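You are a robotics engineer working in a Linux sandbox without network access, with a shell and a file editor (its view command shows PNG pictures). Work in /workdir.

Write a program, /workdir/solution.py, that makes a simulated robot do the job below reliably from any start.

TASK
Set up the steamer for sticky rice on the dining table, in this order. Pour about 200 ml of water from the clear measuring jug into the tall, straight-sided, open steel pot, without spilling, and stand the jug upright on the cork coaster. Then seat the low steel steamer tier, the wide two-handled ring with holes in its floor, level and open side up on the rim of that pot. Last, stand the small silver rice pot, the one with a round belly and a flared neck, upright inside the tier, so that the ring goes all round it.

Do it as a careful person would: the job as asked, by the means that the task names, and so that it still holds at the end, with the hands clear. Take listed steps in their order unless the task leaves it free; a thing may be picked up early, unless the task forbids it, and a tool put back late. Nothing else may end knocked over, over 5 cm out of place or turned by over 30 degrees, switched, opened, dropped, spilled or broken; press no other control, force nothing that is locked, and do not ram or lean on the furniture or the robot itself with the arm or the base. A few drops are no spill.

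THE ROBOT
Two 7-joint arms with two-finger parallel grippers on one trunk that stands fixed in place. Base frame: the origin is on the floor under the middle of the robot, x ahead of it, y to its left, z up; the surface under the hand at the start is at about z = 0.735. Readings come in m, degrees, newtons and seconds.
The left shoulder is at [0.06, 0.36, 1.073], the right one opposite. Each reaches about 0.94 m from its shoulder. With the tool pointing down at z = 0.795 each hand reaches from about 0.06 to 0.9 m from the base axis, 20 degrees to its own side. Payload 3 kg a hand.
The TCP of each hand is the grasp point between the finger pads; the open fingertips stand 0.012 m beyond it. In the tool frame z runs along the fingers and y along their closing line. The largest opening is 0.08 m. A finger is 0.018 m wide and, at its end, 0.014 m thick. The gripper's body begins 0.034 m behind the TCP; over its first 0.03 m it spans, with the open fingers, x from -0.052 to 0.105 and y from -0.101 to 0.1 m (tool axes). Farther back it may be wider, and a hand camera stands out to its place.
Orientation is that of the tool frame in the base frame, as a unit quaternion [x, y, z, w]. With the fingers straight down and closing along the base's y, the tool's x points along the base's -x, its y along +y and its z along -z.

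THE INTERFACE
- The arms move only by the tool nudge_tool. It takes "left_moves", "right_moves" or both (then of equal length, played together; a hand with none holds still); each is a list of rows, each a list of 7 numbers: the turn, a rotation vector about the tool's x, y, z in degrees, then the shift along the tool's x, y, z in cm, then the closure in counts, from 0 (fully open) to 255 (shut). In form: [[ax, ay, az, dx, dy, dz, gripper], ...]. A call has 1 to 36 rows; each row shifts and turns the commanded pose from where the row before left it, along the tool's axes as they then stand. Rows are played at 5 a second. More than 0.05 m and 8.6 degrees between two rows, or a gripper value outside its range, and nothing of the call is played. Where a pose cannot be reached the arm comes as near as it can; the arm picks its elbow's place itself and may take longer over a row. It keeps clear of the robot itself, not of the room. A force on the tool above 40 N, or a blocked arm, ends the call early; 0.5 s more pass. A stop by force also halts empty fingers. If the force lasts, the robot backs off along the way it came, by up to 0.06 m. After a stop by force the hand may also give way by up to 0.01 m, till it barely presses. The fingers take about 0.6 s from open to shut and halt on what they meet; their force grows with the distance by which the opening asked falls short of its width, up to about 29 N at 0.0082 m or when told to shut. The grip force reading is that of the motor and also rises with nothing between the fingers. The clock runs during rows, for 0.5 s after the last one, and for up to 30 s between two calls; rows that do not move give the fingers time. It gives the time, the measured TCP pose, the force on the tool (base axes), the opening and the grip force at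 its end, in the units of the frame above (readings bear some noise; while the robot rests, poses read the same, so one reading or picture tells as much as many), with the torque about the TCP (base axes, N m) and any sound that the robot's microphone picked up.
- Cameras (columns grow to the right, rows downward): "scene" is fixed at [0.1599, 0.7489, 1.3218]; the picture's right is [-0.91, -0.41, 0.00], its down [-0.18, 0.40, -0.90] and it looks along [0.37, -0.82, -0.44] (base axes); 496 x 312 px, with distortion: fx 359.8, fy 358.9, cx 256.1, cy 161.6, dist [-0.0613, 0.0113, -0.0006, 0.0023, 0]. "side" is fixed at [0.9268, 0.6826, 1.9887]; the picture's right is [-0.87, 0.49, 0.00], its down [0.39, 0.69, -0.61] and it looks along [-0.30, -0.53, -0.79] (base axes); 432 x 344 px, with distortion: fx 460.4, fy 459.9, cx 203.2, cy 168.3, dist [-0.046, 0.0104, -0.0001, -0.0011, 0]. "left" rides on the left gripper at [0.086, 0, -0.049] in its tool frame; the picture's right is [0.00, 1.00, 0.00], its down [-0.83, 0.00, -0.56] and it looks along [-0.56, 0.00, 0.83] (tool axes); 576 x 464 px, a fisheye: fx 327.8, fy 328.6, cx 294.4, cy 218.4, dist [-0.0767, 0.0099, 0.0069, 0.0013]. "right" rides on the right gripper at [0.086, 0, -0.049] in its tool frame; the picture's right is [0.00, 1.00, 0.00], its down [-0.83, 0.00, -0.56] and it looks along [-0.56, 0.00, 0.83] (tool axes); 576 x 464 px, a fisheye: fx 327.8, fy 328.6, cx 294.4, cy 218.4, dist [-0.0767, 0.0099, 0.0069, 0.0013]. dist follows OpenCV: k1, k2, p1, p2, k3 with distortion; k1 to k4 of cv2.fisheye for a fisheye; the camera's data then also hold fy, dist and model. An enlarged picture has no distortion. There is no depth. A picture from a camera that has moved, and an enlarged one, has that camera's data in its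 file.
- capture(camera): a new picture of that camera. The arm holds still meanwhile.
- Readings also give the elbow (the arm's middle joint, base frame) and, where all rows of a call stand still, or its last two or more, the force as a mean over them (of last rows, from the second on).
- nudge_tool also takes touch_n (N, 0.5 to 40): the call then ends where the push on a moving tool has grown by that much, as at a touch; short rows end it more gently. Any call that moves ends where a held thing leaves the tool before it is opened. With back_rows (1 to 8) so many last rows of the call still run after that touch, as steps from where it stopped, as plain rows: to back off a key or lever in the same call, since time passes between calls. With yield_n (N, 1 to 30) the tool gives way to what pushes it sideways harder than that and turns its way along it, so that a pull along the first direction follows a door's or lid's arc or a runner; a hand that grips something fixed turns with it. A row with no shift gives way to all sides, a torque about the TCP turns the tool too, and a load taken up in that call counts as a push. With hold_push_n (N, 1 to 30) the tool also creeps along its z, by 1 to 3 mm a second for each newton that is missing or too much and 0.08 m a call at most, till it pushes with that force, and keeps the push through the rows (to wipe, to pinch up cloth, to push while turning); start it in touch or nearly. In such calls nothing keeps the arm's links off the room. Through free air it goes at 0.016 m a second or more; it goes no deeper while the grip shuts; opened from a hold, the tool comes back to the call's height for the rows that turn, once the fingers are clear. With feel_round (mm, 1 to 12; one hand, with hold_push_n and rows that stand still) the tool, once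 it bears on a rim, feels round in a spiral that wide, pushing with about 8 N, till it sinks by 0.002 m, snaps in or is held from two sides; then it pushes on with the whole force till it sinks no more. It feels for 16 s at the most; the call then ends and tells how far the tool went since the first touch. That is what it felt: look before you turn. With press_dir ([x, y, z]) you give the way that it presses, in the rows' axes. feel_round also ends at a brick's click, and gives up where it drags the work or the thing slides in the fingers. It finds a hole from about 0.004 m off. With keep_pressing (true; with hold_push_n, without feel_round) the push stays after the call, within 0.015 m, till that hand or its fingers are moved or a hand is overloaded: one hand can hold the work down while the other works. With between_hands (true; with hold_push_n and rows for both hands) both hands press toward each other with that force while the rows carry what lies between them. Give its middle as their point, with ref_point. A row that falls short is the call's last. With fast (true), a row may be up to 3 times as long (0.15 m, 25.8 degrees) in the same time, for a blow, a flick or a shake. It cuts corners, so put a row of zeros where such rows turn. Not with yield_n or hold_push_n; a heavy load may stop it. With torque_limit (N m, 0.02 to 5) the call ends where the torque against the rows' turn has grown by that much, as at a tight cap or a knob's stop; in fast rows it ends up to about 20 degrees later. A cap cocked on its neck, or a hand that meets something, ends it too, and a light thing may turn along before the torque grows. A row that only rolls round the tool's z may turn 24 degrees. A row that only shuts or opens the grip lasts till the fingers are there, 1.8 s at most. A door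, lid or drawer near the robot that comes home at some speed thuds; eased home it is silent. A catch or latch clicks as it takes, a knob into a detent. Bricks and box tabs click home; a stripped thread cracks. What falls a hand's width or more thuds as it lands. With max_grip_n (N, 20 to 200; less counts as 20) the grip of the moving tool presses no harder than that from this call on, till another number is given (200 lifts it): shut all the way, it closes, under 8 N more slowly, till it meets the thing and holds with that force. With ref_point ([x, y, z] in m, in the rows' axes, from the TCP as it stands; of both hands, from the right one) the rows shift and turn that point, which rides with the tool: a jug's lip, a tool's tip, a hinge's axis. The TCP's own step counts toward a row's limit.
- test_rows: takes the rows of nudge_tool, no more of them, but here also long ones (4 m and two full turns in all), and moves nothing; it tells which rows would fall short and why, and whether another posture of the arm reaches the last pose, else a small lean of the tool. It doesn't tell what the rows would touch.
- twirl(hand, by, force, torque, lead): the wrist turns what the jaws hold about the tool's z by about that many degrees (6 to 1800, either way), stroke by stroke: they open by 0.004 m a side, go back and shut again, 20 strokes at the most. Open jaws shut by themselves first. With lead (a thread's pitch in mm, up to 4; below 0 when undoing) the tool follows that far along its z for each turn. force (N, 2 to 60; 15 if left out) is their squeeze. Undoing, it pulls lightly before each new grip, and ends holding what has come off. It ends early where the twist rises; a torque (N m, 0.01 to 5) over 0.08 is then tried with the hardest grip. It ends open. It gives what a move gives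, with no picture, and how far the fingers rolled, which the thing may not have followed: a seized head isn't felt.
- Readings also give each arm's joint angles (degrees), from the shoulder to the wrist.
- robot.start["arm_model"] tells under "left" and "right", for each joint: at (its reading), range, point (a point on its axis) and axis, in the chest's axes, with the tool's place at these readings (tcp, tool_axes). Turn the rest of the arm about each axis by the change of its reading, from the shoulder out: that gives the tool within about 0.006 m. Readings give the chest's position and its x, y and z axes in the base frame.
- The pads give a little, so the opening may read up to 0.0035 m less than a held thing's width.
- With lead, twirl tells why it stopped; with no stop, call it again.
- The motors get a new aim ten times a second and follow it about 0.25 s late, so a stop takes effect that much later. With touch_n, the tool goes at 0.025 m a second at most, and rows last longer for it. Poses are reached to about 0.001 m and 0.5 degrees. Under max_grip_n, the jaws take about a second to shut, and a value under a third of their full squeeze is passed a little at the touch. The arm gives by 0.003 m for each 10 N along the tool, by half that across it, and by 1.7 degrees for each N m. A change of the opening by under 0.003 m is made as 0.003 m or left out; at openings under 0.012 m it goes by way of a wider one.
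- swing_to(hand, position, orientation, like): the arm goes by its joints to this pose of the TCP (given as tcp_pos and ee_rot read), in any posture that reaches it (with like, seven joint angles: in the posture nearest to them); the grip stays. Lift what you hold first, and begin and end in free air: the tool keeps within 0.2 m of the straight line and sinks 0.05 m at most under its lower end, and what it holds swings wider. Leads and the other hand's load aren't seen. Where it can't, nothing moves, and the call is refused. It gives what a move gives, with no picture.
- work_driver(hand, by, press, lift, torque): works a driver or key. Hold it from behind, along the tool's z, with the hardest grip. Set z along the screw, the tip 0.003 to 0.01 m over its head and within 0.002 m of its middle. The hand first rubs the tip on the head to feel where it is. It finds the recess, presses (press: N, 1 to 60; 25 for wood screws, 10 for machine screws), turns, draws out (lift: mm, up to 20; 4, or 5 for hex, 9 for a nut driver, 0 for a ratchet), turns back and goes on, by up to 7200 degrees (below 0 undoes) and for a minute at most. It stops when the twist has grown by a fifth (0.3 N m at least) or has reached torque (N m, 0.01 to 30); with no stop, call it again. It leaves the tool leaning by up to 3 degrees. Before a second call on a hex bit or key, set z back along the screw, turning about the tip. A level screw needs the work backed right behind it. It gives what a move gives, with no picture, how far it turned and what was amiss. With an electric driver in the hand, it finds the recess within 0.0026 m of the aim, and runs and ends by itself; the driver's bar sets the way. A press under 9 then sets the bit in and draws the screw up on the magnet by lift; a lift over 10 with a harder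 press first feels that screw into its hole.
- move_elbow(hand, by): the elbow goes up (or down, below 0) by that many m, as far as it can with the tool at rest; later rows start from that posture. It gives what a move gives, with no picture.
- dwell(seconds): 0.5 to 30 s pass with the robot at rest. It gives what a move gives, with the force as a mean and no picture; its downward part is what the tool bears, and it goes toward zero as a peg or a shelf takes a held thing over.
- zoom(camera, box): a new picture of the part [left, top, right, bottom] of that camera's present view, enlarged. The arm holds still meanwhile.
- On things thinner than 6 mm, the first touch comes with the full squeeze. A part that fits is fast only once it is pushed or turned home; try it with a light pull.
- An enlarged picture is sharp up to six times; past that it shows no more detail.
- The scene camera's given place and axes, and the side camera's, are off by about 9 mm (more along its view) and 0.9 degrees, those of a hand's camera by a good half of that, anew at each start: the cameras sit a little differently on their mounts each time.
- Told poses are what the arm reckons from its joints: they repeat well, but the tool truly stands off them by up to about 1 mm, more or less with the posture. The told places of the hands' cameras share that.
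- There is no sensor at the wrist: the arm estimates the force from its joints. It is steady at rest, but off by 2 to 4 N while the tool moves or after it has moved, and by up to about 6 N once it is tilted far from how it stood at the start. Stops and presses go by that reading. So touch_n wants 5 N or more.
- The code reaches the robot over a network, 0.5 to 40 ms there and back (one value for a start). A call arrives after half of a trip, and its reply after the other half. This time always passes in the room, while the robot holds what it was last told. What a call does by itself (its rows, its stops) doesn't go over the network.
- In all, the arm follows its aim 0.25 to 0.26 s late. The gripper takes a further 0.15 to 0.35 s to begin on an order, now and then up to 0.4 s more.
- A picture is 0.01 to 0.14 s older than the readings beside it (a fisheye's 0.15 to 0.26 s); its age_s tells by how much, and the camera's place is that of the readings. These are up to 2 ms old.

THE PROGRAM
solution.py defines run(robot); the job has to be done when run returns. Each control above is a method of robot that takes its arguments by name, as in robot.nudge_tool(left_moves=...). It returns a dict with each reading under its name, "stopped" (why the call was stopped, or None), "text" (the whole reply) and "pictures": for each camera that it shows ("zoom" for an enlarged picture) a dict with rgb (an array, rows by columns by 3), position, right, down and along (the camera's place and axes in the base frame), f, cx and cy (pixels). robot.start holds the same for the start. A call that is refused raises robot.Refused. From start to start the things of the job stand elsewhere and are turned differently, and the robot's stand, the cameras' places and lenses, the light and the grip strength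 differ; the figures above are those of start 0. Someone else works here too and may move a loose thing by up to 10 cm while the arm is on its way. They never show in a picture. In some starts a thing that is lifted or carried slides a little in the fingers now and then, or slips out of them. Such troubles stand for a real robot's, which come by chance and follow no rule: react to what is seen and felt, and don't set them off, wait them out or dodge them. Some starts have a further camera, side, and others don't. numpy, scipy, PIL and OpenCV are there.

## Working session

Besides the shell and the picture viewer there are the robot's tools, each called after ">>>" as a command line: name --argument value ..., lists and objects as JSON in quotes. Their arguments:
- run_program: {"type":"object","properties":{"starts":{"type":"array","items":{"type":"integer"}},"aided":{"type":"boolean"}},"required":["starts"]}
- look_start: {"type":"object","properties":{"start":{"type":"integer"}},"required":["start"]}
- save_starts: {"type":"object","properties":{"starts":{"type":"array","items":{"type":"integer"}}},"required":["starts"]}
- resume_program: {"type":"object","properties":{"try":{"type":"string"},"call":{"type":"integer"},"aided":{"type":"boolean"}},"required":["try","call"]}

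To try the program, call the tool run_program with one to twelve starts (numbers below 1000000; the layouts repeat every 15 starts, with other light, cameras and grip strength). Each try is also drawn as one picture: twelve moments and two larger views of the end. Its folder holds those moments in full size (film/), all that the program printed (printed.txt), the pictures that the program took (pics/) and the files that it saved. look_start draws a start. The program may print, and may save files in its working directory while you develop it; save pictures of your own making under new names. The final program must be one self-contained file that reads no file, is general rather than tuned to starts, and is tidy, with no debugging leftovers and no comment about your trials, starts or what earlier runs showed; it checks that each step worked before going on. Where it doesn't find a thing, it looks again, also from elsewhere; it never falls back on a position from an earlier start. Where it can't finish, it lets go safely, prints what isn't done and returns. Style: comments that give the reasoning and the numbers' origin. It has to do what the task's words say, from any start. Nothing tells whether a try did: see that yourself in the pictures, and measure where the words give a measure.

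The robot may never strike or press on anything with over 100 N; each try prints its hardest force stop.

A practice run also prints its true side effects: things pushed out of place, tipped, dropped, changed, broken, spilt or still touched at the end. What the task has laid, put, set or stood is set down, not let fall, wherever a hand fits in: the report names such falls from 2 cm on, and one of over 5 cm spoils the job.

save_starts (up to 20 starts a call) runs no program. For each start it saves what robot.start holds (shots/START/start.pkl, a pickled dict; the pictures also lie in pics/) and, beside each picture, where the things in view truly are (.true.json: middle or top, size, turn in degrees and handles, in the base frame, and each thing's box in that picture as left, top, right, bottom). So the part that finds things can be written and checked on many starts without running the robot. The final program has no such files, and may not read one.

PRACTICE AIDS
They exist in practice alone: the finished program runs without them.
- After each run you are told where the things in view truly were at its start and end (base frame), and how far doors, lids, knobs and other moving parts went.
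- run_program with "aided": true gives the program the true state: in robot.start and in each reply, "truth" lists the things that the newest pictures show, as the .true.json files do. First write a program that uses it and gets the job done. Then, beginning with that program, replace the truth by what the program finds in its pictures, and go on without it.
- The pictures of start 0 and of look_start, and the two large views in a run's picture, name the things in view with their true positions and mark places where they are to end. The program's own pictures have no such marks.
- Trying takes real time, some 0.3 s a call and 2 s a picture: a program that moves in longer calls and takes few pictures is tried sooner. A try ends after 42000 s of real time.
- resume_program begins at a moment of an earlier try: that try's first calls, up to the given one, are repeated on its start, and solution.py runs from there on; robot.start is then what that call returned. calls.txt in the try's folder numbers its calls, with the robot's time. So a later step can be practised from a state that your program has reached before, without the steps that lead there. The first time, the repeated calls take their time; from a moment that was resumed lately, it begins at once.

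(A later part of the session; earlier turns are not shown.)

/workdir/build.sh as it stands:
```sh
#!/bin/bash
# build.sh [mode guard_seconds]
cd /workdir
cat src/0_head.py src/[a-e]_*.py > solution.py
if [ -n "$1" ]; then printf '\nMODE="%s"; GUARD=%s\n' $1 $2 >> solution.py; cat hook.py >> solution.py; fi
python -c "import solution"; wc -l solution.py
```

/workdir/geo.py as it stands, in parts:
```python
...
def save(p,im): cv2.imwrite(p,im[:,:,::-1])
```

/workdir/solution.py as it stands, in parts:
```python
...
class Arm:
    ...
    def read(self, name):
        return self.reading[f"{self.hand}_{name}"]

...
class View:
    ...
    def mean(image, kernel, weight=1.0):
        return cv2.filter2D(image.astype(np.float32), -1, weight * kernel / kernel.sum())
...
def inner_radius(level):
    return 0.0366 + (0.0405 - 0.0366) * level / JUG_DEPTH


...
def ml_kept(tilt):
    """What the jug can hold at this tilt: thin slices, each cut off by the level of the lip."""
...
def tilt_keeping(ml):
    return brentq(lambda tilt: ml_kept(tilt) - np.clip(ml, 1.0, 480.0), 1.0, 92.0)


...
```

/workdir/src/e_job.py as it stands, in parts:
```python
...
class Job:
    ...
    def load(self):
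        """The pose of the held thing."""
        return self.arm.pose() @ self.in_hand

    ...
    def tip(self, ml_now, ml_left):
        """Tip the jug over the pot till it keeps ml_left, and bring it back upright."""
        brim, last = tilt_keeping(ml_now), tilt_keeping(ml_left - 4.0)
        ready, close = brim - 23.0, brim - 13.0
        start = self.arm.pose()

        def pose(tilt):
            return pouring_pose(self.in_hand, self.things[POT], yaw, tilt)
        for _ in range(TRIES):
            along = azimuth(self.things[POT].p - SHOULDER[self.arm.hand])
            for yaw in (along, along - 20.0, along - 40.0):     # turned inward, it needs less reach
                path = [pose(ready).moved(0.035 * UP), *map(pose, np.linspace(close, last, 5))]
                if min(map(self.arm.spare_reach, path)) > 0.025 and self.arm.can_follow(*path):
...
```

```bash
cd /workdir && for s in 82 85 87 89; do echo == $s; sed -n '/take tier/,/take rice/p' runs/027_start$s/log.txt | cut -c1-170; done
```

```text
== 82
[140 #78 r340] take tier right 
[146 #82 r352]   stand tier L24 0.4555 -0.3794 0.813 d1.7 a0.69 [0.58, 0.78] err [ 1.5 -0.4 -0. ] yaw +0 tilt 0/0.0
[146 #83 r353]   handles tier 86 err [ 1.5 -0.4 -0. ] yaw +0 tilt 0/0.0
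[151 #88 r364]   stand tier L26 0.4570 -0.3808 0.813 d2.0 a0.59 [0.3, 0.74] err [ 3.  -1.8 -0. ] yaw +0 tilt 0/0.0
[156 #92 r373]   stand tier L27 0.4572 -0.3806 0.813 d0.3 a0.42 [0.03, 0.69] err [ 3.2 -1.6 -0. ] yaw +0 tilt 0/0.0
[164 #98 r395]   held tier L28 a0.47 [0.04, 0.75] axis [-1.1  2. ] r 113.6 depth 28.1 x 10.1 open 0.0029 err [ 3.3 -1.6  0.4] yaw +2 tilt 1/1.6
[164 #98 r395] put right 
[175 #105 r428]   held tier L29 a0.42 [0.07, 0.61] axis [-0.3  0.1] r 114.9 depth 20.9 x 15.8 open 0.0029 err [ 4.2 -4.1 -2.7] yaw -1 tilt 1/2.1
[175 #105 r428]   stand pot L30 0.7916 0.0792 0.925 d1.2 a0.30 [0.3] err [ 1.6 -0.8  0. ] yaw +2 tilt 0/0.0
[179 #109 r440]   held tier L31 a0.45 [0.06, 0.66] axis [-0.4 -0.1] r 116.0 depth 20.0 x 15.8 open 0.0029 err [ 5.5 -3.9 -4. ] yaw -2 tilt 2/0.5
[179 #109 r440]   stand pot L32 0.7919 0.0802 0.925 d1.0 a0.27 [0.27] err [1.9 0.2 0. ] yaw +2 tilt 0/0.0
[179 #109 r440]   stand pot L33 0.7919 0.0791 0.925 d3.7 a0.28 [0.28] err [ 1.9 -0.9  0. ] yaw -90 tilt 0/0.0
[182 #110 r446] set_down  right 
[184 #111 r452] release right z 1.0000
[188 #113 r459] is_seated tier right 
[192 #117 r469]   stand tier L34 0.7888 0.0819 1.003 d3.8 a0.69 [0.7, 0.67] err [ 1.8 -1.1  0. ] yaw -1 tilt 0/0.0
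[192 #118 r470]   handles tier 144 err [ 1.8 -1.1  0. ] yaw +1 tilt 0/0.0
[197 #121 r478] take rice pot left 
== 85
[137 #75 r442] take tier right 
[142 #79 r453]   stand tier L24 0.4285 -0.2356 0.813 d2.2 a0.55 [0.4, 0.68] err [ 2.5 -1.6 -0. ] yaw -1 tilt 0/0.0
[142 #80 r455]   handles tier 178 err [ 2.5 -1.6 -0. ] yaw +1 tilt 0/0.0
[146 #85 r464]   stand tier L26 0.4258 -0.2333 0.813 d3.5 a0.49 [0.6, 0.42] err [-0.2  0.7 -0. ] yaw +1 tilt 0/0.0
[151 #89 r475]   stand tier L27 0.4293 -0.2360 0.813 d4.4 a0.42 [0.04, 0.63] err [ 3.3 -2.  -0. ] yaw +1 tilt 0/0.0
[162 #95 r503]   held tier L28 a0.49 [0.27, 0.62] axis [0.1 1.4] r 112.0 depth 26.5 x -15.3 open 0.0029 err [ 0.6 -0.9  1.6] yaw +0 tilt 2/0.8
[162 #95 r503] put right 
[172 #102 r531]   held tier L29 a0.46 [0.25, 0.58] axis [0.3 0.8] r 112.9 depth 22.8 x -15.4 open 0.0029 err [ 2.6 -1.8 -1.1] yaw +1 tilt 1/0.7
[172 #102 r531]   stand pot L30 0.7412 0.1313 0.925 d1.1 a0.32 [0.32] err [1.2 1.3 0. ] yaw +2 tilt 0/0.0
[175 #106 r541]   held tier L31 a0.47 [0.21, 0.61] axis [0.  0.8] r 114.2 depth 21.8 x -15.2 open 0.0029 err [ 3.2 -1.5 -1.8] yaw +1 tilt 1/0.2
[175 #106 r541]   stand pot L32 0.7412 0.1314 0.925 d0.1 a0.32 [0.32] err [1.2 1.4 0. ] yaw +2 tilt 0/0.0
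[177 #107 r546] set_down  right 
[180 #108 r553] release right z 1.0003
[184 #110 r559] is_seated tier right 
[188 #114 r568]   stand tier L33 0.7398 0.1343 1.003 d2.8 a0.68 [0.69, 0.68] err [1.8 0.3 0. ] yaw +1 tilt 0/0.0
[188 #115 r569]   handles tier 38 err [1.8 0.3 0. ] yaw +2 tilt 0/0.0
[192 #118 r577] take rice pot left 
== 87
[138 #78 r449] take tier right 
[143 #82 r460]   stand tier L23 0.4346 -0.3440 0.813 d1.8 a0.61 [0.62, 0.6] err [ 0.6 -1.  -0. ] yaw -1 tilt 0/0.0
[143 #83 r461]   handles tier 2 err [ 0.6 -1.  -0. ] yaw -1 tilt 0/0.0
[148 #88 r470]   stand tier L25 0.4370 -0.3454 0.813 d2.8 a0.56 [0.31, 0.71] err [ 3.  -2.4 -0. ] yaw -1 tilt 0/0.0
[152 #92 r480]   stand tier L26 0.4367 -0.3455 0.813 d0.3 a0.42 [0.05, 0.71] err [ 2.7 -2.5 -0. ] yaw -1 tilt 0/0.0
[161 #98 r503]   held tier L27 a0.52 [0.05, 0.83] axis [-0.8  1.7] r 113.3 depth 29.0 x -13.8 open 0.0028 err [ 2.9 -1.   1.1] yaw -1 tilt 1/1.5
[161 #98 r503] put right 
[171 #105 r534]   held tier L28 a0.45 [0.16, 0.6] axis [-1.3 -0.3] r 113.5 depth 20.7 x -8.6 open 0.0028 err [ 3.9 -2.7 -3.4] yaw -3 tilt 1/2.1
[171 #105 r534]   stand pot L29 0.7416 0.1304 0.925 d1.6 a0.32 [0.32] err [1.6 0.4 0. ] yaw -0 tilt 0/0.0
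[175 #109 r545]   held tier L30 a0.50 [0.16, 0.68] axis [-0.1  0.3] r 114.7 depth 22.1 x -10.4 open 0.0028 err [ 5.  -2.3 -2.8] yaw -2 tilt 2/1.3
[175 #109 r545]   stand pot L31 0.7411 0.1307 0.925 d0.6 a0.27 [0.27] err [1.1 0.7 0. ] yaw -0 tilt 0/0.0
[175 #109 r545]   stand pot L32 0.7410 0.1308 0.925 d4.1 a0.28 [0.28] err [1.  0.8 0. ] yaw -90 tilt 0/0.0
[177 #110 r551] set_down  right 
[180 #111 r557] release right z 0.9997
[184 #113 r563] is_seated tier right 
[188 #117 r572]   stand tier L33 0.7391 0.1327 1.003 d3.6 a0.70 [0.7, 0.7] err [ 1.1 -0.3  0. ] yaw -2 tilt 0/0.0
[188 #118 r573]   handles tier 72 err [ 1.1 -0.3  0. ] yaw +1 tilt 0/0.0
[192 #121 r580] take rice pot left 
== 89
[137 #78 r330] take tier right 
[142 #82 r342]   stand tier L22 0.5377 -0.2044 0.813 d1.0 a0.67 [0.6, 0.73] err [ 0.7  0.6 -0. ] yaw -1 tilt 0/0.0
[142 #83 r343]   handles tier 10 err [ 0.7  0.6 -0. ] yaw -1 tilt 0/0.0
[147 #88 r354]   stand tier L24 0.5357 -0.2048 0.813 d2.1 a0.52 [0.64, 0.45] err [-1.3  0.2 -0. ] yaw -1 tilt 0/0.0
[152 #92 r364]   stand tier L25 0.5395 -0.2053 0.813 d3.8 a0.46 [0.09, 0.66] err [ 2.5 -0.3 -0. ] yaw -1 tilt 0/0.0
[161 #98 r386]   held tier L26 a0.55 [0.21, 0.73] axis [-0.5  1.6] r 113.8 depth 23.2 x -16.4 open 0.003 err [ 1.5 -2.3 -1.7] yaw -2 tilt 2/1.6
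[161 #98 r386] put right 
[167 #102 r404]   held tier L27 a0.49 [0.17, 0.68] axis [-0.1  1.6] r 114.8 depth 22.6 x -17.4 open 0.0033 err [ 3.8 -1.5 -1.9] yaw -1 tilt 1/0.5
[167 #102 r404]   stand pot L28 0.7415 0.1304 0.925 d1.6 a0.34 [0.34] err [1.5 0.4 0. ] yaw +2 tilt 0/0.0
[170 #106 r416]   held tier L29 a0.50 [0.16, 0.69] axis [0.  1.6] r 115.3 depth 22.4 x -17.1 open 0.0033 err [ 3.9 -2.4 -2.7] yaw -2 tilt 1/0.2
[170 #106 r416]   stand pot L30 0.7411 0.1309 0.925 d0.6 a0.33 [0.33] err [1.1 0.9 0. ] yaw +2 tilt 0/0.0
[173 #107 r422] set_down  right 
[175 #108 r428] release right z 0.9991
[179 #110 r435] is_seated tier right 
[183 #114 r445]   stand tier L31 0.7391 0.1332 1.003 d2.7 a0.66 [0.6, 0.73] err [1.1 0.2 0. ] yaw -1 tilt 0/0.0
[183 #115 r447]   handles tier 38 err [1.1 0.2 0. ] yaw -2 tilt 0/0.0
[187 #118 r454] take rice pot left 
```

```bash
cd /workdir && sed -n '/^def pouring_pose/,/^# ---/p' runs/010_start0/solution.py | head -30; sed -n '/def tip/,/def pour/p' runs/010_start0/solution.py; grep -n "^JUG = " -A2 runs/010_start0/solution.py; grep -E "held jug|water" runs/010_start0/log.txt | cut -c1-200; python - <<'EOF'
import solution as s
for t in (60,65,70,72,74,76,78,80,82): print(t, round(s.ml_kept(t),1))
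EOF
```

```text
def pouring_pose(in_hand, pot, yaw, tilt):
    """The tool pose that tips the held jug straight away from the pinch, its lip over the pot and as
    low as it can be with 12 mm between the pot's rim and the jug or the hand: a short fall stays
    together. yaw is the tool's before it tips."""
    away = np.array([0.0, np.sign(in_hand.p[1]), 0.0])
    way = tool_pose(pot.p, yaw).R @ away
    tool = tool_pose(pot.p + LIP_AHEAD * way, yaw, tilt * np.cross(UP, way))
    tool = tool.moved(-tool.R @ (in_hand.p + JUG.radius * away))
    points = tool.apply(np.vstack([HAND_POINTS, in_hand.apply(JUG.points)])) - pot.p
    # Within 12 mm of the rim's circle a point needs the full gap, and ever less farther off.
    off = np.abs(np.hypot(points[:, 0], points[:, 1]) - np.mean(POT.rim))
    lift = np.max(0.012 - points[:, 2] - 2.0 * np.maximum(off - 0.012, 0))
    return tool.moved(max(lift, 0.0) * UP)


# ----------------------------------------------------------------------------------------------
    def tip(self, ml_now, ml_left):
        """Tip the jug over the pot till it keeps ml_left, and bring it back upright."""
        brim, last = tilt_keeping(ml_now), tilt_keeping(ml_left - 12.0)
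        ready, close = brim - 23.0, brim - 13.0
        start = self.arm.pose()

        def pose(tilt):
            return pouring_pose(self.in_hand, self.things[POT], yaw, tilt)
        for _ in range(TRIES):
            along = azimuth(self.things[POT].p - SHOULDER[self.arm.hand])
            for yaw in (along, along - 20.0, along - 40.0):     # turned inward, it needs less reach
                path = [pose(ready).moved(0.035 * UP), *map(pose, np.linspace(close, last, 5))]
                if min(map(self.arm.spare_reach, path)) > 0.025 and self.arm.can_follow(*path):
                    break
            else:
                raise Failure("the pot is out of reach for pouring")
            self.arm.move(path[0], speed=0.08, turn_speed=25.0)
            self.arm.move(pose(ready).moved(0.01 * UP), pose(close), speed=0.05, turn_speed=10.0)
            moved = self.locate(POT, self.look(self.things[POT].p))
            if moved is not None and moved < 0.006:
                break
            self.arm.move(path[0], speed=0.05, turn_speed=15.0)
            if moved is None:
                self.arm.move(start, speed=0.08, turn_speed=25.0)
                raise Failure("the pot is not where it was")
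        else:
            raise Failure("the pot keeps moving")
        # Briskly, at 15 degrees a second: a thin, slow stream clings to the jug and runs down it.
        stopped = self.arm.go(*map(pose, np.linspace(close, last, 15)[1:]), turn_speed=15.0)
        if not stopped:
            self.arm.rest(1.0)
        self.arm.move(*map(pose, np.linspace(last if not stopped else close, close, 8)), turn_speed=40.0)
        self.arm.rest(2.0)                      # the last drops fall into the pot
        self.arm.move(path[0], speed=0.05, turn_speed=15.0)
        self.arm.move(start, speed=0.08, turn_speed=25.0)

    def pour(self):
118:JUG = Kind("jug", 0.110, 0.043, (0.0433, 0.0405), 0.0395, handles=1, wall=(0.0413, 0.012, 1.8),
119-           handle=[(0.043, 0, -0.013), (0.078, 0, -0.019), (0.077, 0, -0.076), (0.041, 0, -0.083)])
120-POT = Kind("pot", 0.190, 0.116, (0.116, 0.112), 0.1135, handles=2,
[100 #52]   held jug L14 a0.51 [np.float64(0.45), np.float64(0.54)] axis [-0.4  1.2] r 42.0 depth 12.5 x 0.7 open 0.0054 err [-2.9  0.9  1.5] yaw +4 tilt 0/1.1
[104 #56]   held jug L15 a0.49 [np.float64(0.43), np.float64(0.53)] axis [-0.4  1. ] r 42.1 depth 12.4 x 0.7 open 0.0054 err [-3.2  0.9  1.6] yaw +4 tilt 0/1.3
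[104 #56]   water L16 248 ml a0.39 ['248 0.41', '249 0.37']
[136 #72]   held jug L18 a0.50 [np.float64(0.48), np.float64(0.5)] axis [1.  2.7] r 40.9 depth 13.1 x 1.5 open 0.0051 err [-0.9  2.6  1.6] yaw +5 tilt 0/0.6
[136 #72]   water L19 32 ml a0.54 ['47 0.54', '31 0.62']
[141 #76]   held jug L20 a0.38 [np.float64(0.47), np.float64(0.32)] axis [-1.1  0.8] r 41.3 depth 11.0 x 1.6 open 0.0051 err [-1.2  2.8 -0.3] yaw +5 tilt 1/2.8
[147 #80]   held jug L22 a0.42 [np.float64(0.61), np.float64(0.3)] axis [0.1 2.4] r 41.2 depth 11.9 x 2.6 open 0.0051 err [1.1 3.1 0.4] yaw +5 tilt 3/2.3
60 173.0
65 129.1
70 89.6
72 75.2
74 61.6
76 49.0
78 37.3
80 26.7
82 17.3
```

```bash
cd /workdir && ls v pics | head -60; python - <<'EOF'
import json,glob
f=glob.glob('shots/0/**/*.true.json',recursive=True)[0]
d=json.load(open(f)); 
for t in (d if isinstance(d,list) else d.get('things',d)): print(t)
EOF
```

```text
pics:

v:
a.png
b.png
m.png
{'name': 'measuring jug', 'centre': [0.5, 0.04, 0.79], 'size': [0.13, 0.086, 0.11], 'yaw': 90.0, 'tilt': 0, 'foot_top_z': [0.735, 0.845], 'handles': [[0.5, 0.097, 0.799]], 'box': [202, 184, 232, 228]}
{'name': 'steamer pot', 'centre': [0.74, 0.13, 0.83], 'size': [0.324, 0.232, 0.19], 'yaw': 90.0, 'tilt': 0, 'foot_top_z': [0.735, 0.925], 'box': [115, 201, 206, 316]}
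{'name': 'cork coaster', 'centre': [0.46, 0.14, 0.738], 'size': [0.094, 0.094, 0.006], 'yaw': 90.0, 'tilt': 0, 'foot_top_z': [0.735, 0.741], 'box': [232, 224, 263, 252]}
{'name': 'steamer tier', 'centre': [0.522, -0.221, 0.774], 'size': [0.325, 0.233, 0.078], 'yaw': -22.0, 'tilt': 0, 'foot_top_z': [0.735, 0.813], 'box': [127, 127, 222, 194]}
{'name': 'sticky rice pot', 'centre': [0.521, 0.311, 0.806], 'size': [0.132, 0.126, 0.143], 'yaw': -76.0, 'tilt': 0, 'foot_top_z': [0.735, 0.878], 'box': [240, 252, 289, 311]}
```

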